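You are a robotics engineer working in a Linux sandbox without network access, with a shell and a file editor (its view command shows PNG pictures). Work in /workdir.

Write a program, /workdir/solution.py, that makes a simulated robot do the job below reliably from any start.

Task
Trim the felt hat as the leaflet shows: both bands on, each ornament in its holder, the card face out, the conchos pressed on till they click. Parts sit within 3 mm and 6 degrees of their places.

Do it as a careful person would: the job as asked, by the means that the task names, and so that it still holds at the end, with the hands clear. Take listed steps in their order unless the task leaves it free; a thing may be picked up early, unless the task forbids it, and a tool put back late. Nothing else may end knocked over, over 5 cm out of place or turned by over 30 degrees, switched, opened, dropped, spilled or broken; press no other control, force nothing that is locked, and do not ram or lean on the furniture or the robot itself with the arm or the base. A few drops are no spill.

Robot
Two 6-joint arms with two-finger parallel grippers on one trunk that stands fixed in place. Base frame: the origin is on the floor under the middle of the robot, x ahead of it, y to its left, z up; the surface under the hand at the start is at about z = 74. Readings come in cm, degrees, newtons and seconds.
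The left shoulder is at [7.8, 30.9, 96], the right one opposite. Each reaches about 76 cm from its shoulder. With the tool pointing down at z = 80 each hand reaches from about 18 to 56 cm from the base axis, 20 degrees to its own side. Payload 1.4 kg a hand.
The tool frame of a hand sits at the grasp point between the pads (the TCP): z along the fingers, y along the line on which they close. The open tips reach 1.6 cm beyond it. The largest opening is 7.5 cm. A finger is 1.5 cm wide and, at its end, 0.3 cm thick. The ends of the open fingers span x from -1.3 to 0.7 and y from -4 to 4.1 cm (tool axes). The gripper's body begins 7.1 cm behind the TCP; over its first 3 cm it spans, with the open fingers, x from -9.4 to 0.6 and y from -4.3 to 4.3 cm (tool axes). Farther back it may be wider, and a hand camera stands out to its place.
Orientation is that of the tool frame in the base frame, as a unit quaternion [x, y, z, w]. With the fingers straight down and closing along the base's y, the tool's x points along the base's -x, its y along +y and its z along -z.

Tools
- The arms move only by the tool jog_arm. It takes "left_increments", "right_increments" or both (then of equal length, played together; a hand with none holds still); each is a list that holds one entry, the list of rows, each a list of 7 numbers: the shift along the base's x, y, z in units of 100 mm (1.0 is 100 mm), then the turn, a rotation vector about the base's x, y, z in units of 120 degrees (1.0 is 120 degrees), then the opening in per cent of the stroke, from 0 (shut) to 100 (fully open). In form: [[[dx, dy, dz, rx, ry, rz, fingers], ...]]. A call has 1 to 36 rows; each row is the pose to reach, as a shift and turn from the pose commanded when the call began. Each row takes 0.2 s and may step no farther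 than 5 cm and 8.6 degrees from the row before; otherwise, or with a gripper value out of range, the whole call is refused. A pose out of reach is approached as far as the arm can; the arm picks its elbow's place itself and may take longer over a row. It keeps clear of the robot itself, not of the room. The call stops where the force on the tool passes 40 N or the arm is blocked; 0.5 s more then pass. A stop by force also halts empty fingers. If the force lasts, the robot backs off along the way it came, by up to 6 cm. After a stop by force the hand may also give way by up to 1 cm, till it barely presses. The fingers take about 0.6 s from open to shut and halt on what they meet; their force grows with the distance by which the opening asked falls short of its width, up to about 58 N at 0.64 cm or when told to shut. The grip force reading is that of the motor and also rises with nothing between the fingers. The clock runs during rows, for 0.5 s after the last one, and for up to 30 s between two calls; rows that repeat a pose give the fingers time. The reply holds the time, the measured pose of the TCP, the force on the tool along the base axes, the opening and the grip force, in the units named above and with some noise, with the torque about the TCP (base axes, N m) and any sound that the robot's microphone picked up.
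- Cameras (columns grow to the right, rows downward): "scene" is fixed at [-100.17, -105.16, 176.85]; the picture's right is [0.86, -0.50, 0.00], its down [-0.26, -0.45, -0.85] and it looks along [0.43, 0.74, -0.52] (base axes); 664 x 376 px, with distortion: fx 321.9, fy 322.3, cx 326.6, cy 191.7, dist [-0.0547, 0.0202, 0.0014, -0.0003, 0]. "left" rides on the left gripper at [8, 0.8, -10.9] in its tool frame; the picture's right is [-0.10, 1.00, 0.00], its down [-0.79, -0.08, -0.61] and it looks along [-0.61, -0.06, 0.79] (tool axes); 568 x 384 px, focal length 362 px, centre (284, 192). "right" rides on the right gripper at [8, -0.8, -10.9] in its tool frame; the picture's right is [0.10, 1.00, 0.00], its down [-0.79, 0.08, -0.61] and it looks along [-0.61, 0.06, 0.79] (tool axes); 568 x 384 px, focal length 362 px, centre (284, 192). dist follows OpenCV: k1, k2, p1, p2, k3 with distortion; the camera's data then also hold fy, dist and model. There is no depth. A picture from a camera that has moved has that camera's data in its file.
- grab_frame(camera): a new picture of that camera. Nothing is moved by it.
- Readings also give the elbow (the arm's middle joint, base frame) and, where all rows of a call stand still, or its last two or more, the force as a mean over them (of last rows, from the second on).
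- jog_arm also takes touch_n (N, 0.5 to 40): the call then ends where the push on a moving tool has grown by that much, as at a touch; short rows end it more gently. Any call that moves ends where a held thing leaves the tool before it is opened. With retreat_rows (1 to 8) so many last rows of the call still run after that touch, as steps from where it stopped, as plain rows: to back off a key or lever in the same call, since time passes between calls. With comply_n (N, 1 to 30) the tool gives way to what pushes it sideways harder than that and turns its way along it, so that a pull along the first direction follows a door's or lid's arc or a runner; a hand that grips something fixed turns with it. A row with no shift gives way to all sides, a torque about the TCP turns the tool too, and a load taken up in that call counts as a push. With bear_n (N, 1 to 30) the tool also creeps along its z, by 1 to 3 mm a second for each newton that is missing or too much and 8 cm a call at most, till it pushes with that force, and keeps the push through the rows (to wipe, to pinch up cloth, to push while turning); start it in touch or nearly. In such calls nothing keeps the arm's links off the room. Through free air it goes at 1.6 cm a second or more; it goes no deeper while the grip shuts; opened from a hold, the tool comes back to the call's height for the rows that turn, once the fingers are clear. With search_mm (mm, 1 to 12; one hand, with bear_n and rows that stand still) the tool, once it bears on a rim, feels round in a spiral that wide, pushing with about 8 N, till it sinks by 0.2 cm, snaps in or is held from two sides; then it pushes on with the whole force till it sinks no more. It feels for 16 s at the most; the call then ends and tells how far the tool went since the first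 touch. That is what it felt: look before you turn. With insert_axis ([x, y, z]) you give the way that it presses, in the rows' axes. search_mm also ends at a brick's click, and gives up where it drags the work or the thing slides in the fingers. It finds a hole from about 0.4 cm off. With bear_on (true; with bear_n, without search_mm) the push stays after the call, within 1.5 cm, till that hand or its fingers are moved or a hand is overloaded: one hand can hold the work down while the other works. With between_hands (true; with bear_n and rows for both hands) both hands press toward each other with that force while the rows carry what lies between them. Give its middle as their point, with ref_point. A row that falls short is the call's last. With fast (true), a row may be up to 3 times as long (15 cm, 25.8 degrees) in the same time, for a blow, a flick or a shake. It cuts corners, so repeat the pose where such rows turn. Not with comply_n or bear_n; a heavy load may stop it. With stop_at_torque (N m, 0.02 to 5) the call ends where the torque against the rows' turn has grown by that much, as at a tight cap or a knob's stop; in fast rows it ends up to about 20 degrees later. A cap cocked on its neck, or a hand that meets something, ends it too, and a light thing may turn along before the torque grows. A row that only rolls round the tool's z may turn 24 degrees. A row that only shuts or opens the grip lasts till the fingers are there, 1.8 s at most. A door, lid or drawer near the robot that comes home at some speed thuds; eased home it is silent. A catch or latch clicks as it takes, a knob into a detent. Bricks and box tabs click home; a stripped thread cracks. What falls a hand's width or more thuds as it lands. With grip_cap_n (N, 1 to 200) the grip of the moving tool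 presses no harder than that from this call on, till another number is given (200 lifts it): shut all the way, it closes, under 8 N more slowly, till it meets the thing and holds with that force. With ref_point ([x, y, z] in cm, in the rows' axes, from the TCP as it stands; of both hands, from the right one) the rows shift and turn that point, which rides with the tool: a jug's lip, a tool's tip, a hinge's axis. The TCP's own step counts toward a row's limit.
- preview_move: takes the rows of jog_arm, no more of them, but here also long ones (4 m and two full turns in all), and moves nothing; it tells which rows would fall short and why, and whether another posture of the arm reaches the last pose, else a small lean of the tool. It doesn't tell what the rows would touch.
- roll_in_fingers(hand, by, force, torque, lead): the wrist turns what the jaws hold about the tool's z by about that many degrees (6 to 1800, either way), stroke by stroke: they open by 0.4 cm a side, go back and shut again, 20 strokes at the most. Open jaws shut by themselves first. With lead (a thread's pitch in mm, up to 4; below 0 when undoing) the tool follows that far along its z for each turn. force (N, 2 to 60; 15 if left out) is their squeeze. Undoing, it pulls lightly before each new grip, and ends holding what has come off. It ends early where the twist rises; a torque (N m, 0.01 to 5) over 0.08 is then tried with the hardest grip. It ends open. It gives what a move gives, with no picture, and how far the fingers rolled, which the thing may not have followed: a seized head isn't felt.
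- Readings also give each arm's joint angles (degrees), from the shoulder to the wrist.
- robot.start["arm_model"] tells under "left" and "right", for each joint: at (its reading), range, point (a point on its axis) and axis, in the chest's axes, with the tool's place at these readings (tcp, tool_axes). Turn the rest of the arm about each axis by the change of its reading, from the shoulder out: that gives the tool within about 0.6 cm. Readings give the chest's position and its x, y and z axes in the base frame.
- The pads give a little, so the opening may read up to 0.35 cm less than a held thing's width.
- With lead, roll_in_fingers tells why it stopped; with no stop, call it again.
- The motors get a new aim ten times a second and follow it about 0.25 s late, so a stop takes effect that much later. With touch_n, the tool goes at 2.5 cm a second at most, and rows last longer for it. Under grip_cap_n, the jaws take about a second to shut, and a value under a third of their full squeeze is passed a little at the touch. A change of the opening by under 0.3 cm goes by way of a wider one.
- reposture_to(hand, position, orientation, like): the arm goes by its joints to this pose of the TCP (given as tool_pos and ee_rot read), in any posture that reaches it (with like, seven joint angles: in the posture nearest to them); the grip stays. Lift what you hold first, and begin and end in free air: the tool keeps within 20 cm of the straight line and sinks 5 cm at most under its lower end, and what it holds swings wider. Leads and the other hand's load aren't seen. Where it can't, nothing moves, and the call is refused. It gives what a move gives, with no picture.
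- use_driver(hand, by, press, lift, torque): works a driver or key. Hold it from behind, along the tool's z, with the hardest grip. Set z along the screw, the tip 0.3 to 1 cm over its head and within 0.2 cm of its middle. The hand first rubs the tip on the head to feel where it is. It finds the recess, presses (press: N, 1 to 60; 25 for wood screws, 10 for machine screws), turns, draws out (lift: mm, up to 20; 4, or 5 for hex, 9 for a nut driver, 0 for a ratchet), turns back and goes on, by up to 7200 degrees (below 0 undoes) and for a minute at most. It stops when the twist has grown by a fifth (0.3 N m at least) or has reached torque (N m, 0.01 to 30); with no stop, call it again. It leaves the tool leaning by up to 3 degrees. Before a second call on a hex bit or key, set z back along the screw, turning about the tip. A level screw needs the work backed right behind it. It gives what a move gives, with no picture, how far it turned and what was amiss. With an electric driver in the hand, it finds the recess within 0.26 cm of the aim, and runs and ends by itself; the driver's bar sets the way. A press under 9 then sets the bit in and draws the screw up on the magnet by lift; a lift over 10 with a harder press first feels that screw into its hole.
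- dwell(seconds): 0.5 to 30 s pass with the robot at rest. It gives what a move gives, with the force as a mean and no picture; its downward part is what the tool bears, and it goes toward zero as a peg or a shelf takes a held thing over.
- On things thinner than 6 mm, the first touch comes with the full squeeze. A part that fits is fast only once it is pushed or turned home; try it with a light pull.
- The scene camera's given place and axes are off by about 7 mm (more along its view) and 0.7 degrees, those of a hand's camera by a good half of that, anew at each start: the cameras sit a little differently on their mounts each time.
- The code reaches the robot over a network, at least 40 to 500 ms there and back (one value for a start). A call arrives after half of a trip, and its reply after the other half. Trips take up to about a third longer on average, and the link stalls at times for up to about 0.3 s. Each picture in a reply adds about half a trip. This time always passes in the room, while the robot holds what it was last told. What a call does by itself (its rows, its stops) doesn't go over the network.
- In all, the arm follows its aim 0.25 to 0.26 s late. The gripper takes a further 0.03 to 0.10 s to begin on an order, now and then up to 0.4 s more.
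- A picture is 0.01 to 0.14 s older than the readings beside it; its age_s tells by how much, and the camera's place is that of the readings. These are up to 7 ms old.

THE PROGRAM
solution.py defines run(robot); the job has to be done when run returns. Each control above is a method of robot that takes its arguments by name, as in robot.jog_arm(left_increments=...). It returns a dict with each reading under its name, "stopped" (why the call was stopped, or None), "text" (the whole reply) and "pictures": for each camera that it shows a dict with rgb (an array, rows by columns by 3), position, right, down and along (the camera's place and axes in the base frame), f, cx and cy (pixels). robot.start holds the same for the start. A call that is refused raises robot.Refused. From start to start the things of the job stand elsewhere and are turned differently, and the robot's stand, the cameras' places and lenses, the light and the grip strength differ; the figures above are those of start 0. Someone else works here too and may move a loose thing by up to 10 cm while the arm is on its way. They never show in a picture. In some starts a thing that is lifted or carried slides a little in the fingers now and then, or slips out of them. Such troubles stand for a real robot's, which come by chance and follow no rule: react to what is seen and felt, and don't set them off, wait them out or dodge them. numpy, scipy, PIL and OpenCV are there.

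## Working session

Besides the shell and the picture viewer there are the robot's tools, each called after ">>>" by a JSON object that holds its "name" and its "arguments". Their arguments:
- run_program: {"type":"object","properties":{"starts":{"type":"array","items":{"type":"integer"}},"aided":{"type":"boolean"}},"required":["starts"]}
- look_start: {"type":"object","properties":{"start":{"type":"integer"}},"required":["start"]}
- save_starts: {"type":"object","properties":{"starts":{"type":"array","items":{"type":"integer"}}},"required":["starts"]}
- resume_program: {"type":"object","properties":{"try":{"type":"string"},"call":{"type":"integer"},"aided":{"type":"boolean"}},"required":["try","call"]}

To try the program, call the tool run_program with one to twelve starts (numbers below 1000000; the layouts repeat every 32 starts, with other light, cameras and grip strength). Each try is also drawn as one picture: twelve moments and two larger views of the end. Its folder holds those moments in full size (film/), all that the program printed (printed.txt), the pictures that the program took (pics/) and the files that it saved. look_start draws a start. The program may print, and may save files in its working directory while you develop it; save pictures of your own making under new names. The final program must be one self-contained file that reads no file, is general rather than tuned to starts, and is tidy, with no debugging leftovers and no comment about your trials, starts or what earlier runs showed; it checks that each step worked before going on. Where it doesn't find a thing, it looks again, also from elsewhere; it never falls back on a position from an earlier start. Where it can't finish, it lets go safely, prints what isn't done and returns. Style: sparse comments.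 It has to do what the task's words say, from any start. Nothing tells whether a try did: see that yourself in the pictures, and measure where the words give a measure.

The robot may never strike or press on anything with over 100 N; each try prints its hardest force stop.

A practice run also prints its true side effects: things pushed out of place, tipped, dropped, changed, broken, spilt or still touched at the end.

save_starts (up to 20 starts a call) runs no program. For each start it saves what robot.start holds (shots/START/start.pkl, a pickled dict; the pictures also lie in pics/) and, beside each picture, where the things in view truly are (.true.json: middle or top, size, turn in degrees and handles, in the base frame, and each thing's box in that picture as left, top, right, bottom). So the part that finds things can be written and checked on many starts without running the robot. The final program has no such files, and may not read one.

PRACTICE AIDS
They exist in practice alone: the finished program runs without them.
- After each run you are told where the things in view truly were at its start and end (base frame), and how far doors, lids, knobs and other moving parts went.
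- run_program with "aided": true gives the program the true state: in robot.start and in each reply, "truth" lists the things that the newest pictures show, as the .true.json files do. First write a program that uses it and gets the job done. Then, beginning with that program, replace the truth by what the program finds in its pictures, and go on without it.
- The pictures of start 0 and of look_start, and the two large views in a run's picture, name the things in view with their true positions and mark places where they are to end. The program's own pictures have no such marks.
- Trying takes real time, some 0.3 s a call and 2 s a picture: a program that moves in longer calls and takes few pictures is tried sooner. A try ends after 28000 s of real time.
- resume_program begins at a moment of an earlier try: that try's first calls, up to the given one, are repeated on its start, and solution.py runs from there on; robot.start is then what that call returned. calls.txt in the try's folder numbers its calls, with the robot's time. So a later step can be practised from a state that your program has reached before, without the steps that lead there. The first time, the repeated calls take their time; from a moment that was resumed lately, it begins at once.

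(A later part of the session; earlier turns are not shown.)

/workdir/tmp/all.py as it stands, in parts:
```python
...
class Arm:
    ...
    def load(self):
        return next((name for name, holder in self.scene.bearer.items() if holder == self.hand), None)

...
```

```bash
cd /workdir; cat dev/harness.py dev/build.sh dev/load.py dev/ed.py
```

```text
# ======== dev harness (not part of the final program)
import pickle, traceback, zlib, base64, time
np.set_printoptions(precision=2,suppress=True,linewidth=200)
TRUE={'hat':'western felt hat','leather band':'leather hat band','bead band':'turquoise bead hat band','feather board':'feather board','pick board':'hat pick board','leaflet':'hat trimming leaflet',
 'pheasant':'barred pheasant feather','teal':'teal feather','red':'red feather','flower':'dried button flower','star':'star hat pick','heart':'heart hat pick','daisy':'daisy hat pick','card':'small playing card'}
class Spy:
    def __init__(s,robot):
        s.r=robot; s.start=dict(robot.start); s.Refused=robot.Refused; s.log=[]; s.truth={}; s.n=0; s.scene=None; s.note(robot.start); s.t=0
    def note(s,r):
        for t in r.get('truth',[]): s.truth[t['name'] if 'concho' not in t['name'] else s.ckey(t)]=t
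    def ckey(s,t):
        near=[k for k,u in s.truth.items() if isinstance(k,tuple) and np.linalg.norm(np.subtract(u['centre'],t['centre']))<1.5]
        if near: return near[0]
        return ('concho',len(s.truth)+s.n*100)
    def __getattr__(s,name):
        def call(**kw):
            r=getattr(s.r,name)(**kw); s.n+=1; s.note(r); s.t=r.get('time',s.t)
            s.log.append(dict(n=s.n,name=name,kw=kw,r={k:v for k,v in r.items() if k!='pictures'}))
            if name!='preview_move' and (r.get('stopped') or 'sound' in r.get('text','') or 'short' in r.get('text','')): say('CALL',[l[:150] for l in r['text'].splitlines() if not l.startswith(('left_','right_','chest','time','truth'))])
            return r
        return call
SPY=[None]; SHOTS=[]; MARKS={}
TF=open('trace.txt','w')
def say(*a): print('[%d %ds]'%(SPY[0].n,SPY[0].t),*a,flush=True,file=TF)
_look=Arm.look
def look(self):
    out=_look(self); p=self.picture
    SHOTS.append(dict(n=SPY[0].n,hand=self.hand,q=p.q,opening=p.opening,scene=self.scene.copy().__dict__,counts=out,truth=SPY[0].log[-1]['r'].get('truth')))
    SHOTS[-1]['t']=SPY[0].t
    SHOTS[-1]['scene']['cov']=SHOTS[-1]['scene']['cov'].astype(np.float32)
    return out
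Arm.look=look
def cnt(r,*names): return ' '.join('%s %d/%d'%(k[:7],*v) for k,v in (r or {}).items() if v[1] and (not names or k in names))
def tru(n):
    t=SPY[0].truth.get(TRUE.get(n,n)); return t and (t['centre'],t['yaw'],t['tilt'],t['foot_top_z'])
def truepose(n):
    t=SPY[0].truth[TRUE[n]]; T=flat(*t['centre'][:2],{'leather band':t['centre'][2]-1.4,'bead band':t['centre'][2]}.get(n,74),t['yaw'])
    return T@shift(y=0.45) if n=='leather band' else T
def dev_main(robot,body):
    SPY[0]=Spy(robot)
    if not robot.start.get('pictures',{}).get('left') or not robot.start['pictures'].get('right'):
        SPY[0].start['pictures']={c:SPY[0].grab_frame(camera=c)['pictures'][c] for c in ('scene','left','right')}
    try: body(SPY[0])
    except Exception: print(traceback.format_exc()[-500:]); say(traceback.format_exc())
    finally: pickle.dump(dict(log=SPY[0].log,shots=SHOTS,marks=MARKS,truth0=robot.start.get('truth')),open('log.pkl','wb'))

def setup(robot):
    sc=Scene(); A={h:Arm(robot,sc,h) for h in HANDS}
    for h in HANDS: sc.track('fingers',A[h].picture)
    for n in ('feather board','pick board','hat','leather band','bead band'): sc.put(n,truepose(n),(.05,.05,.02,.03,.03,.4))
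    for n in ('leather band','bead band'):
        if np.hypot(*(sc[n]-sc['hat'])[:2,3])<3: sc.put(n,SEATS[n][1]@turn('z',heading(sc[n])-heading(sc['hat'])),(.1,.1,.03,.1,.1,1),'hat')
    for n,(b,x) in RACKS.items(): sc.put(n,shift(x,11.78,.8),(.06,.06,.02,2.5,2.5,4),b)
    for h,b in (('left','feather board'),('right','pick board')):
        c=carry(sc[b],(0,-4,0))
        for dx,dy,z,yaw in ((-1,0,99,0),(0,4,96,-55),(0,-4,96,55)):
            A[h].travel(aim((c[0]+dx,c[1]+dy,z),yaw),7.5); r=A[h].look(); sc.track('fingers',A[h].picture)
    if TRUE['leaflet'] in SPY[0].truth: sc.put('leaflet',truepose('leaflet'),(.1,.1,.02,.03,.03,.6))
    return sc,A
def where(n,ref='leather band'):
    t=SPY[0].truth[TRUE[n]]; return carry(inv(truepose(ref)),t['centre']),t['yaw']-SPY[0].truth[TRUE[ref]]['yaw'],t['tilt'],t['foot_top_z'][0]

def fmt(x,name=None):
    if isinstance(x,dict): return cnt(x,name,'leather band','hat','feather board','pick board')
    if isinstance(x,(float,np.floating)): return '%.2f'%x
    if isinstance(x,(tuple,list)): return '('+' '.join(fmt(y) for y in x)+')'
    return str(x)
def trace(tag,*a):
    name=a[0] if a and isinstance(a[0],str) else None
    try: extra=where(name) if name in RACKS and TRUE[name] in SPY[0].truth else (tru(name),) if name in TRUE and tru(name) else ()
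    except Exception: extra=()
    say(tag,*[fmt(x,name) for x in a],*(['|'] if extra else []),*map(fmt,extra))
    if tag=='FAILED': print(SPY[0].n,int(SPY[0].t),tag,*a,flush=True)
def tc(point,ref=None):
    C=[t for k,t in SPY[0].truth.items() if isinstance(k,tuple)]
    if not C: return None
    t=min(C,key=lambda t:np.linalg.norm(np.array(t['centre'])-point)); c=np.array(t['centre'])
    return (carry(inv(truepose(ref)),c) if ref and TRUE[ref] in SPY[0].truth else c),t['tilt']
def setup_job(robot):
    job=Job(robot); job.scene,job.arms=setup(robot); return job
#!/bin/bash
# build.sh NAME: dev build with harness + dev/NAME.py ; build.sh final: clean build
cd /workdir
if [ "$1" = final ]; then cat dev/src/[0-9]*.py | grep -v '^ *trace(' > solution.py; else cat dev/src/[0-9]*.py dev/harness.py dev/$1.py > solution.py; fi
python3 -m py_compile solution.py && wc -l solution.py
import sys,pickle,glob,time,os
_src=''.join(open(f).read() for f in sorted(glob.glob('/workdir/dev/src/[0-9]*.py'))); open('/workdir/tmp/all.py','w').write(_src); exec(compile(_src,'/workdir/tmp/all.py','exec'))
np.set_printoptions(precision=2,suppress=True,linewidth=200)
TRUE={'hat':'western felt hat','leather band':'leather hat band','bead band':'turquoise bead hat band','feather board':'feather board','pick board':'hat pick board','leaflet':'hat trimming leaflet',
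 'pheasant':'barred pheasant feather','teal':'teal feather','red':'red feather','flower':'dried button flower','star':'star hat pick','heart':'heart hat pick','daisy':'daisy hat pick','card':'small playing card'}
def readq(r,h): return inverse(h,frame(Rotation.from_quat(r[h+'_ee_rot']).as_matrix(),r[h+'_tool_pos']))
def oldlog(f,n=None):
    st,L=pickle.load(open(f,'rb')); S=[e for e in L if e['kind']=='shot'][:n]; tr={}
    for r in [st]+[e['g'] for e in S]:
        for t in r.get('truth',[]): tr[t['name'] if 'concho' not in t['name'] else ('concho',)+tuple(t['centre'])]=t
    return st,[Picture(e['h'],e['g']['pictures'][e['h']],readq(e['r'],e['h']),e['r'][e['h']+'_grip_width']) for e in S],tr
def truepose(n,tr):
    t=tr[TRUE[n]]; T=flat(*t['centre'][:2],{'leather band':74.8,'bead band':76}.get(n,74),t['yaw'])
    return T@shift(y=0.45) if n=='leather band' else T
def overlay(sc,p,k=2,names=None):
    I=cv2.resize(np.clip(p.rgb,0,255).astype(np.uint8),None,fx=k,fy=k,interpolation=cv2.INTER_CUBIC)
    for n in names or sc.bearer:
        eye=sc.eye(n,p.hand); E=sc.in_view(n,p,eye)
        if not len(E): continue
        u,nn,_=sight(E,eye,p); o,s=p.find_edges(E,u,nn,2,.65*(n=='hat'))
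        for a,ok in zip(u,(s>.1)&(abs(o)<.9)): cv2.circle(I,tuple(np.rint((a+.5)*k-.5).astype(int)),1,(0,255,0) if ok else (255,0,255),-1)
    return I
def tile(ims,cols,out='/workdir/tmp/a.png'):
    ims=list(ims); ims+=[0*ims[0]]*(-len(ims)%cols); cv2.imwrite(out,np.vstack([np.hstack(ims[i:i+cols]) for i in range(0,len(ims),cols)])[...,::-1])
import json
from PIL import Image
def shots(run):
    """the logged looks of a run: dicts with .pic (Picture), .sc (Scene without cov)"""
    L=pickle.load(open(f'/workdir/runs/{run}/log.pkl','rb'))
    grabs=[e['n'] for e in L['log'] if e['name']=='grab_frame']
    files=sorted(f for f in glob.glob(f'/workdir/runs/{run}/pics/*.png') if not os.path.basename(f).startswith('000_'))
    files.sort(key=lambda f:int(os.path.basename(f).split('_')[0])); files=dict(zip(grabs,files[-len(grabs):]))
    out=[]
    for s in L['shots']:
        f=files[s['n']]; j=json.load(open(f[:-4]+'.json')); rgb=np.array(Image.open(f).convert('RGB'))
        k=lambda *a: next(j[x] for x in a if x in j)
        s['data']=dict(rgb=rgb,f=k('f','fx'),cx=j['cx'],cy=j['cy']); s['file']=os.path.basename(f)[:-4]
        s['pic']=Picture(s['hand'],s['data'],s['q'],s['opening']); sc=Scene(); sc.__dict__.update(s['scene']); sc.bearer=s['scene'].get('bearer',s['scene'].get('holder'))
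        if 'cov' not in s['scene']: sc.cov=np.zeros((6*len(sc.slot),)*2)
        s['sc']=sc; s['tr']={t['name']:t for t in s.get('truth') or []}; out.append(s)
    return out,L
def rectify(s,T,xr,zr,k=40,grid=True):
    """picture on the plane y=0 of frame T"""
    x,z=np.meshgrid(np.arange(xr[0],xr[1],1/k),np.arange(zr[1],zr[0],-1/k))
    u=s['pic'].project(carry(inv(s['sc'].camera(s['hand']))@T,np.stack([x,0*x,z],-1))).astype(np.float32)
    I=cv2.remap(s['data']['rgb'],u[...,0],u[...,1],cv2.INTER_CUBIC)
    if grid:
        for a in range(int(np.ceil(xr[0])),int(np.ceil(xr[1]))):
            for b in range(int(np.ceil(zr[0])),int(np.ceil(zr[1]))):
                cv2.circle(I,(int(round((a-xr[0])*k)),int(round((zr[1]-b)*k))),1,(0,255,0),-1)
        for b in range(int(np.ceil(zr[0])),int(np.ceil(zr[1]))): cv2.putText(I,str(b),(0,int((zr[1]-b)*k)+4),0,.4,(255,255,255),1)
    return I
def edit(f,*pairs):
    f='/workdir/'+f; s=open(f).read()
    for a,b in pairs:
        assert a in s,a
        s=s.replace(a,b)
    open(f,'w').write(s)
def between(f,a,b,new):
    f='/workdir/'+f; s=open(f).read(); i=s.index(a); j=s.index(b,i) if b else len(s)
    open(f,'w').write(s[:i]+new+s[j:])
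```

```bash
cd /workdir; cat dev/mock.py dev/ov.py dev/held.py tmp/t2.py; ls runs | tail -30; ls runs/028_start2; head -c 1500 runs/028_start2/calls.txt
```

```text
"""blind planning test: perfect arms, truth scene"""
exec(open('/workdir/dev/load.py').read())
import traceback
V=len(sys.argv)>2 and sys.argv[2]=='v'
def trace(tag,*a):
    if tag=='FAILED' and V: print('     ',[(f.name,f.lineno) for f in traceback.extract_tb(a[1].__traceback__)][1:],DBG)
    if 'not to be found' in str(a): return
    if tag in('FAILED',) or (tag in ('relay','plan') and a[1]>2 if not isinstance(a[1:2] and a[1],(str,tuple,dict,np.ndarray)) else 0) or (V and tag in('plan','relay','stroke','fetch')): print('   ',tag,*[np.round(x,1) if isinstance(x,(float,np.ndarray)) else x for x in a if not isinstance(x,dict)])
tru=tc=lambda *a: None
class Rob:
    Refused=Failed
    def __init__(s,start): s.start=start
CLOCK=[0]; DBG={}
_r=Arm.route
def route(self,goal,opening):
    DBG.clear(); e=self.joints_for(goal); DBG.update(hand=self.hand,q=self.q,e=e,p=self.tool[:3,3],g=goal[:3,3],room=None if e is None else self.clearance([self.q,e],opening,self.cargo())); return _r(self,goal,opening)
Arm.route=route
def play(self,poses,opening=None,**o):
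    self.asked=self.asked if opening is None else opening; CLOCK[0]+=len(poses)*.2+.8
    self.opening=self.asked if self.asked>0 else W[0]; self.heard+='snap'
Arm.play=play
_f=Arm.follow
def follow(self,path,opening=None,pace=1.,free=True,**o):
    _f(self,path,opening,pace,False,**o); self.q=np.array(path[-1]); self.scene.joints[self.hand]=self.q
    assert slack(self.q)>-1,self.q
Arm.follow=follow; Arm.allows=lambda s,T: True
def look(self):
    CLOCK[0]+=1.5; self.seen={n:(50,50) for n in self.scene.bearer}; return self.seen
Arm.look=look; W=[0]
_t=Job.take
def take(self,arm,name,grasp,above,opening,width,*a): W[0]=width; return _t(self,arm,name,grasp,above,opening,width,*a)
class Tip:
    def __init__(s,*a): s.pixel=s.belief=np.zeros(2)
    def update(s,p): pass
    def score(s,p): return np.zeros(2)
Job.take=take; Scene.track=lambda *a:(50,50)
Job.find=lambda self,name,*a,**k: None; Job.inspect_concho=lambda *a:None; Job.find_studs=lambda s:None; Job.find_conchos=lambda *a:None
def layout(n):
    tr={}; C=[]
    fs=glob.glob(f'/workdir/shots/{n}/pics/*.true.json')
    L=[t for f in fs for t in (lambda j: j if isinstance(j,list) else next(v for v in j.values() if isinstance(v,list)))(json.load(open(f)))]
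    for f in glob.glob(f'/workdir/runs/008_start{n}/log.pkl'): L+=list(oldlog(f)[2].values())
    for t in L:
        if 'concho' in t['name']:
            if all(np.linalg.norm(np.subtract(t['centre'],c['centre']))>1 for c in C): C.append(t)
        else: tr[t['name']]=t
    return tr,C
for n in eval(sys.argv[1]):
    tr,C=layout(n); job=Job(Rob(pickle.load(open(f'/workdir/shots/{n}/start.pkl','rb')))); sc=job.scene; CLOCK[0]=0; t0=time.time()
    def survey():
        for m in ('hat','feather board','pick board','leather band','bead band'): sc.put(m,truepose(m,tr))
        if TRUE['leaflet'] in tr: sc.put('leaflet',truepose('leaflet',tr))
        for m,(b,x) in RACKS.items(): sc.put(m,shift(x,11.78,.8),LYING,b)
        for m,c in zip(CONCHOS,C):
            T=shift(*c['centre'][:2],c['foot_top_z'][0])
            if c['tilt']>5: T=job.concho_rests(np.array(c['centre'])+(0,0,20),np.array([0,0,-1.]))[-1]
            sc.put(m,T)
    job.survey=survey; print(n,len(C),'conchos')
    try:
        import io,contextlib
        job.trim()
    except Exception: print(traceback.format_exc()[-700:])
    print('    clock %d cpu %d'%(CLOCK[0],time.time()-t0),flush=True)
exec(open('/workdir/dev/load.py').read())
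# usage: [raw] cols start:n ... (run prefix from env R) -> overlays of whole pictures
R=os.environ.get('R','028'); C={}; out=[]; raw='raw' in sys.argv; k=float(os.environ.get('K',1.0))
for a in sys.argv[1:]:
    if ':' not in a: continue
    st,n=a.split(':')
    if st not in C: C[st]=shots(f'{R}_start{st}')[0]
    s=min(C[st],key=lambda s:abs(s['n']-int(n)))
    I=cv2.resize(s['data']['rgb'],None,fx=k,fy=k,interpolation=cv2.INTER_CUBIC) if raw else overlay(s['sc'],s['pic'],k)
    cv2.putText(I,'%s:%d %s'%(st,s['n'],s['hand']),(3,14),0,.55,(0,255,0),2); out.append(I)
    print(st,s['n'],' '.join('%s %d/%d'%(k[:8],*v) for k,v in s['counts'].items() if v[1]))
tile(out,int(os.environ.get('C',3)))
exec(open('/workdir/dev/load.py').read())
# cache of in-hand looks
def held_shots(runs,names):
    out=[]
    for run in runs:
        S,L=shots(run)
        for s in S:
            sc=s['sc']
            for n in names:
                if sc.bearer.get(n)==s['hand']:
                    out.append(dict(run=run,n=s['n'],name=n,hand=s['hand'],data=s['data'],q=s['q'],opening=s['opening'],scene=s['scene'],tr=s['tr'],counts=s['counts']))
    return out
def revive(s):
    sc=Scene(); sc.__dict__.update({k:v.copy() for k,v in s['scene'].items()}); sc.cov=sc.cov.astype(float)
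    return sc,Picture(s['hand'],s['data'],s['q'],s['opening'])
if __name__=='__main__':
    H=held_shots(sys.argv[2:],list(RACKS)); pickle.dump(H,open(sys.argv[1],'wb')); print(len(H))
exec(open('/workdir/dev/held.py').read().split("if __name__")[0])
H=pickle.load(open(sys.argv[3] if len(sys.argv)>3 else '/workdir/tmp/held25.pkl','rb')); names=sys.argv[1].split(','); rows=[]
for key,g in itertools.groupby(H,key=lambda s:(s['run'],s['name'])):
    if key[1] not in names: continue
    ims=[]; tip=None
    for s in list(g)[:5]:
        sc,p=revive(s); name=s['name']
        if tip is None:
            held=sc.value[name]; spread = (0.1, 0.1, 0.1, 2, 2, 2.5) if name=='flower' else (0.12, 0.04, 0.1, 0.7, 2, 0.6)
            tip=Tip(sc,name,p,held,spread,p.hand,inv(held)[:3,3]); u=tip.jacobian(p)[0]
            eye=sc.eye(name,p.hand)[:3,3]; print(key,'half %.1f len %.1f angle %.0f'%(tip.half,tip.length,np.degrees(np.arccos(unit(eye)[2]))))
        tip.update(p); k=4; M=tip.score(p)
        I=cv2.resize(s['data']['rgb'],None,fx=k,fy=k,interpolation=cv2.INTER_CUBIC); txt=''
        one=tip.pixels.reshape(-1,2)[(np.exp(8*M)*tip.slipped).argmax()]
        for v,col in ((one,(255,0,255)),(tip.jacobian(p)[0],(0,255,0))):
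            c=np.rint((v+.5)*k-.5).astype(int); d=1 if col[0] else -1
            cv2.line(I,(c[0]+d*8,c[1]),(c[0]+d*30,c[1]),col,1); cv2.line(I,(c[0],c[1]-(8 if d>0 else 20)),(c[0],c[1]-(20 if d>0 else 32)),col,1)
        txt='%.1f'%M.ravel()[tip.belief.argmax()]
        I=cv2.getRectSubPix(I,(150,200),tuple(map(float,(u+.5+(0,6))*k-.5)))
        cv2.putText(I,'%s %d '%(key[0][9:],s['n'])+txt,(3,195),0,.42,(0,255,0),1); ims.append(I)
    rows+=ims+[0*ims[0]]*(5-len(ims))
tile(rows,10,'/workdir/tmp/%s.png'%sys.argv[2])
015_start3
015_start7
016_start7
017_start7
018_start7
019_start36
019_start7
020_start7
021_start7
022_start7
023_start7
024_start7
025_start3
025_start30
025_start7
025_start8
026_start1
027_start1
028_start2
028_start3
028_start30
028_start32
028_start38
028_start41
028_start44
028_start46
028_start49
028_start52
028_start53
028_start57
calls.txt
film
film.png
log.pkl
pics
printed.txt
solution.py
trace.txt
1 2.9 s jog_arm
2 3.2 s grab_frame
3 7.0 s jog_arm
4 7.3 s grab_frame
5 13.0 s jog_arm
6 13.3 s grab_frame
7 20.6 s jog_arm
8 20.9 s grab_frame
9 54.8 s jog_arm
10 55.2 s grab_frame
11 59.1 s jog_arm
12 59.5 s grab_frame
13 66.0 s jog_arm
14 68.2 s jog_arm
15 68.5 s grab_frame
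16 73.0 s jog_arm
17 73.3 s grab_frame
18 79.8 s jog_arm
19 80.1 s grab_frame
20 83.5 s jog_arm
21 83.9 s grab_frame
22 118.8 s jog_arm
23 119.1 s grab_frame
24 122.7 s jog_arm
25 123.0 s grab_frame
26 156.7 s jog_arm
27 157.1 s grab_frame
28 158.6 s preview_move
29 158.9 s preview_move
30 160.8 s jog_arm
31 168.0 s jog_arm
32 168.3 s grab_frame
33 170.6 s jog_arm
34 170.9 s grab_frame
35 173.5 s jog_arm
36 174.6 s jog_arm
37 175.6 s jog_arm
38 175.9 s grab_frame
39 177.9 s jog_arm
40 178.9 s jog_arm
41 179.9 s jog_arm
42 182.5 s jog_arm
43 183.7 s jog_arm
44 185.9 s jog_arm
45 186.2 s grab_frame
46 195.5 s jog_arm
47 195.8 s grab_frame
48 198.6 s jog_arm
49 198.9 s grab_frame
50 203.3 s jog_arm
51 203.7 s grab_frame
52 207.7 s jog_arm
53 208.9 s jog_arm
54 209.2 s grab_frame
55 211.5 s jog_arm
56 212.5 s jog_arm
57 213.9 s jog_arm
58 215.8 s jog_arm
59 219.4 s jog_arm
60 219.8 s preview_move
61 222.8 s jog_arm
62 224.8 s jog_arm
63 225.2 s grab_frame
64 228.1 s preview_move
65 230.2 s jog_arm
66 230.5 s grab_frame
67 236.2 s jog_arm
68 240.7 s jog_arm
69 241.0 s grab_frame
70 244.3 s jog_arm
71 244.6 s grab_frame
72 247.0 s jog_arm
73 248.0 s jog_arm
74 248.3 s grab_frame
75 249.8 s jog_arm
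76 250.8 s 
```

```bash
cd /workdir; for s in 30 52 46 53 32 38 49 57 41 44; do echo == $s; grep -n "FAILED" runs/028_start$s/trace.txt | cut -c1-150 | head -8; done; cut -c1-190 runs/028_start2/trace.txt | sed -n 1,75p
```

```text
== 30
16:[48 192s] FAILED leather band the hat is not where it was | ((43.80 -9.20 88.40) -90.00 1 (86.70 90.00))
18:[55 221s] FAILED leather band the hat is not where it was | ((43.40 -9.10 88.30) -90.00 1 (86.60 89.90))
20:[62 253s] FAILED leather band the hat is not where it was | ((43.30 -9.40 88.30) -90.00 1 (86.70 89.90))
22:[69 284s] FAILED leather band the hat is not where it was | ((43.40 -9.00 88.40) -90.00 1 (86.80 89.90))
== 52
9:[34 158s] FAILED hat the hat is not where it was | ((43.20 -21.20 79.60) -4.00 0 (74.00 85.20))
12:[48 194s] FAILED hat the hat is not where it was | ((43.20 -21.20 79.60) -4.00 0 (74.00 85.20))
15:[62 228s] FAILED hat the hat is not where it was | ((43.20 -21.20 79.60) -4.00 0 (74.00 85.20))
18:[76 264s] FAILED hat the hat is not where it was | ((43.20 -21.20 79.60) -4.00 0 (74.00 85.20))
== 46
10:[31 167s] FAILED hat the studs are not to be found | ((38.70 -5.50 79.60) -91.00 0 (74.00 85.20))
13:[38 195s] FAILED hat the studs are not to be found | ((38.70 -5.50 79.60) -91.00 0 (74.00 85.20))
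16:[45 222s] FAILED hat the studs are not to be found | ((38.70 -5.50 79.60) -91.00 0 (74.00 85.20))
19:[52 250s] FAILED hat the studs are not to be found | ((38.70 -5.50 79.60) -91.00 0 (74.00 85.20))
== 53
16:[62 258s] FAILED hat the studs are not to be found | ((39.10 -7.80 79.60) -110.00 0 (74.00 85.20))
19:[69 282s] FAILED hat the studs are not to be found | ((39.10 -7.80 79.60) -110.00 0 (74.00 85.20))
22:[76 305s] FAILED hat the studs are not to be found | ((39.10 -7.80 79.60) -110.00 0 (74.00 85.20))
34:[129 493s] FAILED hat the studs are not to be found | ((38.90 -8.20 79.60) -103.00 0 (74.00 85.20))
== 32
39:[163 629s] FAILED hat the hat does not turn | ((42.60 -17.50 79.60) -69.00 0 (74.00 85.20))
71:[297 1065s] FAILED hat the hat does not turn | ((42.90 -17.80 79.60) -82.00 0 (74.00 85.20))
209:[624 1639s] FAILED concho 3 the fingers missed the concho 3
226:[678 1738s] FAILED concho 3 the hat is not where it was
335:[941 2159s] FAILED red the red is not seated | [-10.17  -6.88   0.6 ] 33.00 94 74.40
336:[942 2166s] FAILED red the red is lost | [-10.17  -6.88   0.6 ] 33.00 94 74.40
== 38
121:[286 533s] FAILED concho 1 a concho does not click on
173:[389 634s] FAILED concho 1 a concho does not click on
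229:[495 737s] FAILED concho 1 a concho does not click on
252:[554 797s] FAILED concho 1 the hat is not where it was
== 49
163:[438 799s] FAILED star the star is not seated | [ 5.6  -8.05  2.9 ] 1.00 60 74.40
164:[439 806s] FAILED star the star is lost | [ 5.6  -8.05  2.9 ] 1.00 60 74.40
== 57
72:[183 423s] FAILED card the card is not seated | [-0.76 -9.34  3.8 ] 0.00 35 74.80
73:[184 428s] FAILED card the card is lost | [-0.76 -9.34  3.8 ] 0.00 35 74.80
79:[207 496s] FAILED concho 1 a concho is out of reach
81:[212 513s] FAILED concho 1 a concho is out of reach
83:[217 530s] FAILED concho 1 a concho is out of reach
85:[222 547s] FAILED concho 1 a concho is out of reach
88:[235 575s] FAILED concho 2 the concho 2 is not where it was
90:[243 591s] FAILED concho 2 a concho is not where it was
== 41
121:[332 630s] FAILED concho 3 a concho is out of reach
123:[335 633s] FAILED concho 3 a concho is out of reach
125:[338 637s] FAILED concho 3 a concho is out of reach
127:[341 640s] FAILED concho 3 a concho is out of reach
261:[660 1098s] FAILED concho 3 a concho is out of reach
263:[662 1104s] FAILED concho 3 a concho is out of reach
265:[665 1108s] FAILED concho 3 a concho is out of reach
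267:[668 1112s] FAILED concho 3 a concho is out of reach
== 44
12:[31 161s] FAILED leather band the leather band is not where it was | ((39.80 25.20 76.20) -98.00 0 (74.80 77.60))
256:[653 1188s] FAILED teal the teal is not seated | [-9.15 -5.08  7.4 ] -13.00 4 74.70
257:[654 1195s] FAILED teal the teal is lost | [-9.15 -5.08  7.4 ] -13.00 4 74.70
[8 20s] found feather board [37.42 22.1  74.  ] -90.61 | ((37.50 21.80 75.90) -92.00 0 (74.00 77.80))
[8 20s] found leather band [34.11 21.99 74.82] -90.84 | ((33.80 21.50 76.20) -92.00 0 (74.80 77.60))
[21 83s] found pick board [ 36.35 -41.06  74.  ] -93.86 | ((36.30 -41.00 75.50) -94.00 0 (74.00 77.00))
[21 83s] found bead band [ 31.7  -40.81  76.1 ] -94.04 | ((31.80 -40.70 76.00) -94.00 0 (75.60 76.40))
[25 122s] found hat [42.25 -8.72 74.  ] -89.22 | ((42.50 -9.00 79.60) -90.00 0 (74.00 85.20))
[25 122s] leaflet ([72.41 -7.18 74.  ] -87.13)
[25 122s] DONE survey
[27 156s] studs [ 0.17 -0.2  -0.46] pick bo 23/23 hat 48/89
[27 156s] DONE hat | ((42.50 -9.00 79.60) -90.00 0 (74.00 85.20))
[29 156s] plan leather band right [9.19 2.64 3.03] -67.17 20.85 (0.93 0.50) | ((33.80 21.50 76.20) -92.00 0 (74.80 77.60))
[32 168s] take leather band feather 30/44 leather 37/64 hat 36/41 | ((33.80 21.50 76.20) -92.00 0 (74.80 77.60))
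[34 170s] take leather band feather 26/41 leather 35/62 hat 32/40 | ((33.80 21.50 76.20) -92.00 0 (74.80 77.60))
[38 175s] take leather band feather 20/28 leather 31/57 hat 31/41 | ((33.80 21.50 76.20) -92.00 0 (74.80 77.60))
[43 183s] grip leather band 0.31 [-0.01 -0.04 -0.16 -0.06  0.24  0.22] | ((34.60 21.70 76.20) -97.00 0 (74.80 77.60))
[45 185s] refit leather band (40.00 38) [-0.77 -0.03 -0.1   0.65  0.78  4.61] | ((34.40 21.50 79.80) -97.00 1 (78.20 81.40))
[47 195s] look leather band hat 12/25 | ((41.90 -9.10 88.80) -90.00 1 (87.20 90.50))
[47 195s] refit leather band (45.00 36) [-0.   -0.01  0.01  0.19 -0.01  0.03] | ((41.90 -9.10 88.80) -90.00 1 (87.20 90.50))
[49 198s] look leather band hat 14/25 | ((41.90 -9.10 87.60) -90.00 1 (86.00 89.30))
[49 198s] refit leather band (45.00 34) [-0.01 -0.01  0.02  0.13 -0.01  0.06] | ((41.90 -9.10 87.60) -90.00 1 (86.00 89.30))
[51 203s] look leather band hat 19/23 | ((41.80 -9.20 84.80) -89.00 1 (83.30 86.30))
[51 203s] refit leather band (30.00 21) [ 0.01 -0.01  0.01  0.07  0.05 -0.02] | ((41.80 -9.20 84.80) -89.00 1 (83.30 86.30))
[54 208s] look leather band hat 20/30 | ((41.80 -9.40 81.90) -89.00 1 (80.30 83.40))
[54 208s] refit leather band (27.50 19) [-0.   -0.    0.    0.04  0.03  0.01] | ((41.80 -9.40 81.90) -89.00 1 (80.30 83.40))
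[56 212s] release leather band 5.40 [ 0.2   0.19  4.89 -0.63 -0.13  0.13] | ((42.00 -9.30 80.80) -89.00 1 (79.10 82.40))
[63 224s] check leather band feather 89/94 leather 128/176 hat 38/45 [-0.    0.    0.03  0.17 -0.03  1.12] | ((41.90 -8.70 75.90) -88.00 0 (74.50 77.30))
[66 230s] check leather band feather 21/21 leather 131/152 hat 94/120 [0.01 0.02 0.   0.12 0.06 1.56] | ((41.90 -8.70 75.90) -88.00 0 (74.50 77.30))
[66 230s] DONE leather band | ((41.90 -8.70 75.90) -88.00 0 (74.50 77.30))
[66 230s] plan bead band right [9.44 2.76 0.88] -69.36 5.00 (0.76) | ((31.80 -40.70 76.00) -94.00 0 (75.60 76.40))
[69 240s] take bead band pick bo 39/40 bead ba 45/60 hat 12/21 | ((31.80 -40.70 76.00) -94.00 0 (75.60 76.40))
[71 244s] take bead band pick bo 27/27 bead ba 38/52 | ((31.80 -40.70 76.00) -94.00 0 (75.60 76.40))
[74 248s] take bead band pick bo 0/10 bead ba 26/34 | ((31.80 -40.70 76.00) -94.00 0 (75.60 76.40))
[79 255s] grip bead band 0.72 [ 0.12  0.09 -0.06 -0.03 -0.19  0.06] | ((32.40 -40.60 76.00) -97.00 0 (75.60 76.40))
[81 257s] refit bead band (18.75 15) [-0.62 -0.06 -0.16 -0.59  1.27  2.95] | ((32.40 -40.50 80.00) -97.00 0 (79.50 80.40))
[84 268s] look bead band leather 0/8 hat 26/33 | ((42.50 -8.60 86.80) -90.00 2 (86.00 87.70))
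[84 268s] refit bead band (21.25 0) [ 0.04  0.02 -0.07 -0.48  0.33 -0.25] | ((42.50 -8.60 86.80) -90.00 2 (86.00 87.70))
[87 273s] look bead band leather 0/9 hat 26/34 | ((42.70 -8.70 85.60) -91.00 3 (84.60 86.60))
[87 273s] refit bead band (21.25 21) [ 0.   -0.   -0.01 -0.07  0.05  0.  ] | ((42.70 -8.70 85.60) -91.00 3 (84.60 86.60))
[89 276s] look bead band leather 0/9 hat 25/33 | ((42.80 -8.60 83.20) -91.00 3 (82.30 84.10))
[89 276s] refit bead band (23.75 21) [ 0.01  0.   -0.02 -0.14  0.1  -0.08] | ((42.80 -8.60 83.20) -91.00 3 (82.30 84.10))
[92 279s] look bead band leather 13/16 hat 25/34 | ((42.60 -8.70 81.90) -91.00 2 (81.10 82.70))
[92 279s] refit bead band (18.75 20) [-0.02 -0.02 -0.05 -0.11 -0.24  0.12] | ((42.60 -8.70 81.90) -91.00 2 (81.10 82.70))
[94 283s] release bead band 7.00 [ 0.25 -0.03  3.23 -1.09  0.01  0.24] | ((42.60 -8.90 80.40) -91.00 2 (79.70 81.20))
[101 294s] check bead band feather 88/93 leather 121/150 bead ba 52/71 hat 38/45 [ 0.14  0.05  0.01 -0.52 -0.11  0.7 ] | ((42.40 -8.60 77.70) -89.00 0 (77.30 78.10))
[104 300s] check bead band feather 22/22 leather 114/124 bead ba 42/48 hat 91/118 [ 0.15  0.07  0.02 -0.42  0.01  0.66] | ((42.40 -8.60 77.70) -89.00 0 (77.30 78.10))
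[104 300s] DONE bead band | ((42.40 -8.60 77.70) -89.00 0 (77.30 78.10))
[107 306s] rack card pick bo 42/47 card 36/40 hat 40/48 | [24.72  5.39  3.3 ] -6.00 2 74.80
[108 306s] plan card 3.36 -0.00 30.00 | [24.72  5.39  3.3 ] -6.00 2 74.80
[111 313s] take card feather 23/44 leather 68/80 pick bo 21/23 card 14/17 hat 86/120 | [24.72  5.39  3.3 ] -6.00 2 74.80
[113 319s] take card feather 21/44 leather 70/80 pick bo 23/23 card 0/15 hat 82/105 | [24.72  5.39  3.3 ] -6.00 2 74.80
[117 325s] take card feather 17/32 leather 43/71 pick bo 22/22 card 0/11 hat 64/82 | [24.72  5.39  3.3 ] -6.00 2 74.80
[119 330s] grip card 0.02 [-0.09 -0.04 -0.12  0.35 -0.3   0.13] | [24.72  5.49  3.3 ] -5.00 1 74.80
[124 343s] look card feather 32/62 leather 52/62 hat 21/28 | [  1.37 -10.     7.3 ] 1.00 11 78.50
[128 348s] look card feather 0/56 leather 52/66 hat 21/28 | [ 0.97 -9.89  6.1 ] 1.00 10 77.30
[131 352s] look card feather 0/50 leather 44/63 hat 13/26 | [ 0.78 -9.58  5.4 ] 0.00 10 76.60
[133 356s] dip card [-0.34  0.23] [ 0.38 -0.    1.49 -0.44 -8.7   0.02] | [ 0.59 -9.38  4.7 ] 0.00 10 75.90
[134 357s] slid card [-0.27  0.28] [-0.29 -0.04  1.55  0.28 -8.44  0.5 ] | [ 0.09 -9.46  4.7 ] 1.00 10 75.90
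[135 358s] sink card [-0.78 -0.26] [-0.13  0.09  1.02 -0.52 -7.9  -0.04] | [ 0.09 -9.36  4.2 ] 1.00 9 75.40
[136 359s] sink card [-1.05 -0.74] [ 0.15  0.06  0.64 -0.55 -4.54  0.07] | [ 0.33 -9.38  3.8 ] 0.00 6 75.10
[137 359s] look card feather 0/61 leather 31/47 hat 0/26 | [ 0.23 -9.37  3.9 ] 0.00 6 75.20
[140 364s] look card feather 0/65 leather 31/59 hat 0/25 | [ 0.33 -9.38  3.4 ] -2.00 3 74.80
[140 364s] square 1.75 2.30 ((41.90 -8.70 75.90) -87.00 0 (74.50 77.30)) ((42.30 -8.40 79.60) -90.00 0 (74.00 85.20))
[142 368s] look card feather 0/67 leather 30/55 hat 0/26 | [ 0.44 -9.29  3.4 ] -2.00 2 74.80
[142 368s] square 2.30 2.41 ((41.90 -8.60 75.90) -87.00 0 (74.50 77.30)) ((42.30 -8.40 79.60) -90.00 0 (74.00 85.20))
[144 372s] look card feather 0/67 leather 30/52 hat 13/26 | [ 0.44 -9.29  3.4 ] -2.00 2 74.90
[144 372s] square 2.41 2.52 ((41.90 -8.60 75.90) -87.00 0 (74.50 77.30)) ((42.30 -8.40 79.60) -90.00 0 (74.00 85.20))
[144 372s] release card [-0.16  0.01  0.15 -1.39 -1.14 -2.68] | [ 0.44 -9.29  3.4 ] -2.00 2 74.90
[150 387s] check card feather 45/47 leather 147/184 pick bo 18/18 card 44/44 hat 84/128 [ 0.01 -0.08  0.21 -1.65  0.15  0.87] | [ 0.53 -9.39  3.3 ] 0.00 1 74.80
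[150 387s] DONE card | [ 0.53 -9.39  3.3 ] 0.00 1 74.80
[153 395s] spot [40.8  43.48 75.3 ] 0.53 (32)
[153 395s] spot [49.9  44.18 75.3 ] 0.50 (37)
[155 400s] spot [46.12 26.56 75.3 ] 0.58 (29)
[159 410s] inspect concho 1 ((56 0) (61 0)) [41.07 43.7  74.01] ([41.4 43.2 74.5] 0)
[165 410s] fetch concho 1 left (0.00 0.26 0.00 0.00)
[168 417s] take concho 1 feather 21/21 concho  35/40
[170 420s] take concho 1 feather 16/16 concho  33/40
```

```bash
cd /workdir; grep -h "square\|DONE card" runs/028_start*/trace.txt | cut -c1-170; python3 - <<'E'
import pickle,glob
for f in sorted(glob.glob('runs/028_*/log.pkl')):
    L=pickle.load(open(f,'rb')); tr={}
    for e in L['log']:
        for t in e['r'].get('truth',[]) or []: tr[t['name']]=t
    h,b,c=[tr.get(k) for k in ('western felt hat','leather hat band','turquoise bead hat band')]
    print(f[5:17],h['centre'],h['yaw'],b['centre'],b['yaw'],c['centre'],c['yaw'])
print(tr['leather hat band']); print(tr['star hat pick'])
E
```

```text
[140 364s] square 1.75 2.30 ((41.90 -8.70 75.90) -87.00 0 (74.50 77.30)) ((42.30 -8.40 79.60) -90.00 0 (74.00 85.20))
[142 368s] square 2.30 2.41 ((41.90 -8.60 75.90) -87.00 0 (74.50 77.30)) ((42.30 -8.40 79.60) -90.00 0 (74.00 85.20))
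[144 372s] square 2.41 2.52 ((41.90 -8.60 75.90) -87.00 0 (74.50 77.30)) ((42.30 -8.40 79.60) -90.00 0 (74.00 85.20))
[150 387s] DONE card | [ 0.53 -9.39  3.3 ] 0.00 1 74.80
[140 335s] square 3.36 2.45 ((35.50 -14.00 75.90) -87.00 0 (74.50 77.30)) ((36.10 -14.00 79.60) -90.00 0 (74.00 85.20))
[142 337s] square 2.45 1.49 ((35.50 -14.00 75.90) -87.00 0 (74.50 77.30)) ((36.10 -14.00 79.60) -90.00 0 (74.00 85.20))
[144 339s] square 1.49 1.14 ((35.50 -13.90 75.90) -87.00 0 (74.50 77.30)) ((36.10 -14.00 79.60) -90.00 0 (74.00 85.20))
[150 351s] DONE card | [ 0.43 -9.48  3.3 ] -2.00 2 74.80
[427 1291s] square 2.23 2.40 ((42.30 -18.10 75.90) -79.00 0 (74.50 77.30)) ((42.70 -17.90 79.60) -82.00 0 (74.00 85.20))
[429 1293s] square 2.40 1.79 ((42.40 -18.10 75.90) -79.00 0 (74.50 77.30)) ((42.70 -17.90 79.60) -82.00 0 (74.00 85.20))
[431 1296s] square 1.79 1.84 ((42.40 -18.10 75.90) -79.00 0 (74.50 77.30)) ((42.70 -17.90 79.60) -82.00 0 (74.00 85.20))
[437 1308s] DONE card | [ 0.38 -9.49  3.3 ] -1.00 2 74.80
[150 336s] square -2.33 -1.61 ((37.10 -14.00 75.90) -90.00 0 (74.50 77.30)) ((37.50 -14.00 79.60) -90.00 0 (74.00 85.20))
[152 338s] square -1.61 -1.37 ((37.10 -14.10 75.90) -90.00 0 (74.50 77.30)) ((37.50 -14.00 79.60) -90.00 0 (74.00 85.20))
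[154 340s] square -1.37 -1.30 ((37.10 -14.10 75.90) -90.00 0 (74.50 77.30)) ((37.50 -14.00 79.60) -90.00 0 (74.00 85.20))
[160 355s] DONE card | [ 0.6  -9.55  3.3 ] 0.00 6 74.80
[138 308s] square 1.59 1.39 ((38.50 -9.30 75.90) -86.00 0 (74.50 77.30)) ((39.10 -9.20 79.60) -88.00 0 (74.00 85.20))
[140 310s] square 1.39 1.04 ((38.50 -9.30 75.90) -86.00 0 (74.50 77.30)) ((39.10 -9.20 79.60) -88.00 0 (74.00 85.20))
[146 321s] DONE card | [ 0.48 -9.41  3.3 ] -1.00 0 74.80
[137 374s] square -2.54 -1.13 ((47.60 -9.00 75.90) -87.00 0 (74.50 77.30)) ((48.00 -8.80 79.60) -87.00 0 (74.00 85.20))
[142 387s] DONE card | [ 0.63 -9.5   3.3 ] 1.00 3 74.80
[134 338s] square -1.66 -0.90 ((42.00 -4.60 75.90) -90.00 0 (74.50 77.30)) ((42.40 -4.40 79.60) -90.00 0 (74.00 85.20))
[140 352s] DONE card | [ 0.6  -9.55  3.3 ] 1.00 2 74.80
028_start2/l [42.7, -8.4, 79.6] -90.0 [42.2, -8.6, 75.9] -87.0 [42.7, -8.5, 77.7] -89.0
028_start3/l [36.2, -13.9, 79.6] -90.0 [35.6, -14.0, 75.9] -87.0 [36.2, -14.0, 77.7] -90.0
028_start30/ [44.1, -9.6, 79.6] -87.0 [26.4, -34.8, 99.8] -146.0 [30.5, -41.7, 76.0] -88.0
028_start32/ [43.0, -17.9, 79.6] -81.0 [42.6, -18.0, 75.9] -81.0 [43.1, -17.9, 77.7] -83.0
028_start38/ [38.1, -13.8, 79.6] -89.0 [37.7, -13.9, 75.9] -90.0 [38.1, -13.9, 77.7] -87.0
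028_start41/ [39.1, -9.2, 79.6] -88.0 [38.5, -9.2, 75.9] -86.0 [39.1, -9.2, 77.7] -88.0
028_start44/ [48.4, -9.0, 79.6] -86.0 [47.8, -9.0, 75.9] -87.0 [48.3, -8.9, 77.7] -84.0
028_start46/ [38.7, -5.5, 79.6] -91.0 [28.3, 22.9, 76.2] -86.0 [28.6, -41.2, 76.0] -86.0
028_start49/ [42.6, -4.4, 79.6] -90.0 [42.0, -4.5, 75.9] -92.0 [42.7, -4.3, 77.7] -90.0
028_start52/ [43.2, -21.2, 79.6] -4.0 [38.8, 12.6, 76.2] -90.0 [38.0, -51.0, 76.0] -90.0
028_start53/ [38.9, -8.2, 79.6] -103.0 [37.2, 22.0, 76.2] -90.0 [38.4, -38.3, 76.0] -93.0
028_start57/ [48.2, -13.1, 79.6] -89.0 [47.6, -13.2, 75.9] -89.0 [48.1, -13.0, 77.7] -89.0
{'name': 'leather hat band', 'centre': [47.6, -13.2, 75.9], 'size': [22.1, 18.6, 2.8], 'yaw': -89.0, 'tilt': 0, 'foot_top_z': [74.5, 77.3]}
{'name': 'star hat pick', 'centre': [40.1, -19.4, 78.7], 'size': [2.4, 0.6, 7.8], 'yaw': -84.0, 'tilt': 5, 'foot_top_z': [74.7, 82.7]}
```

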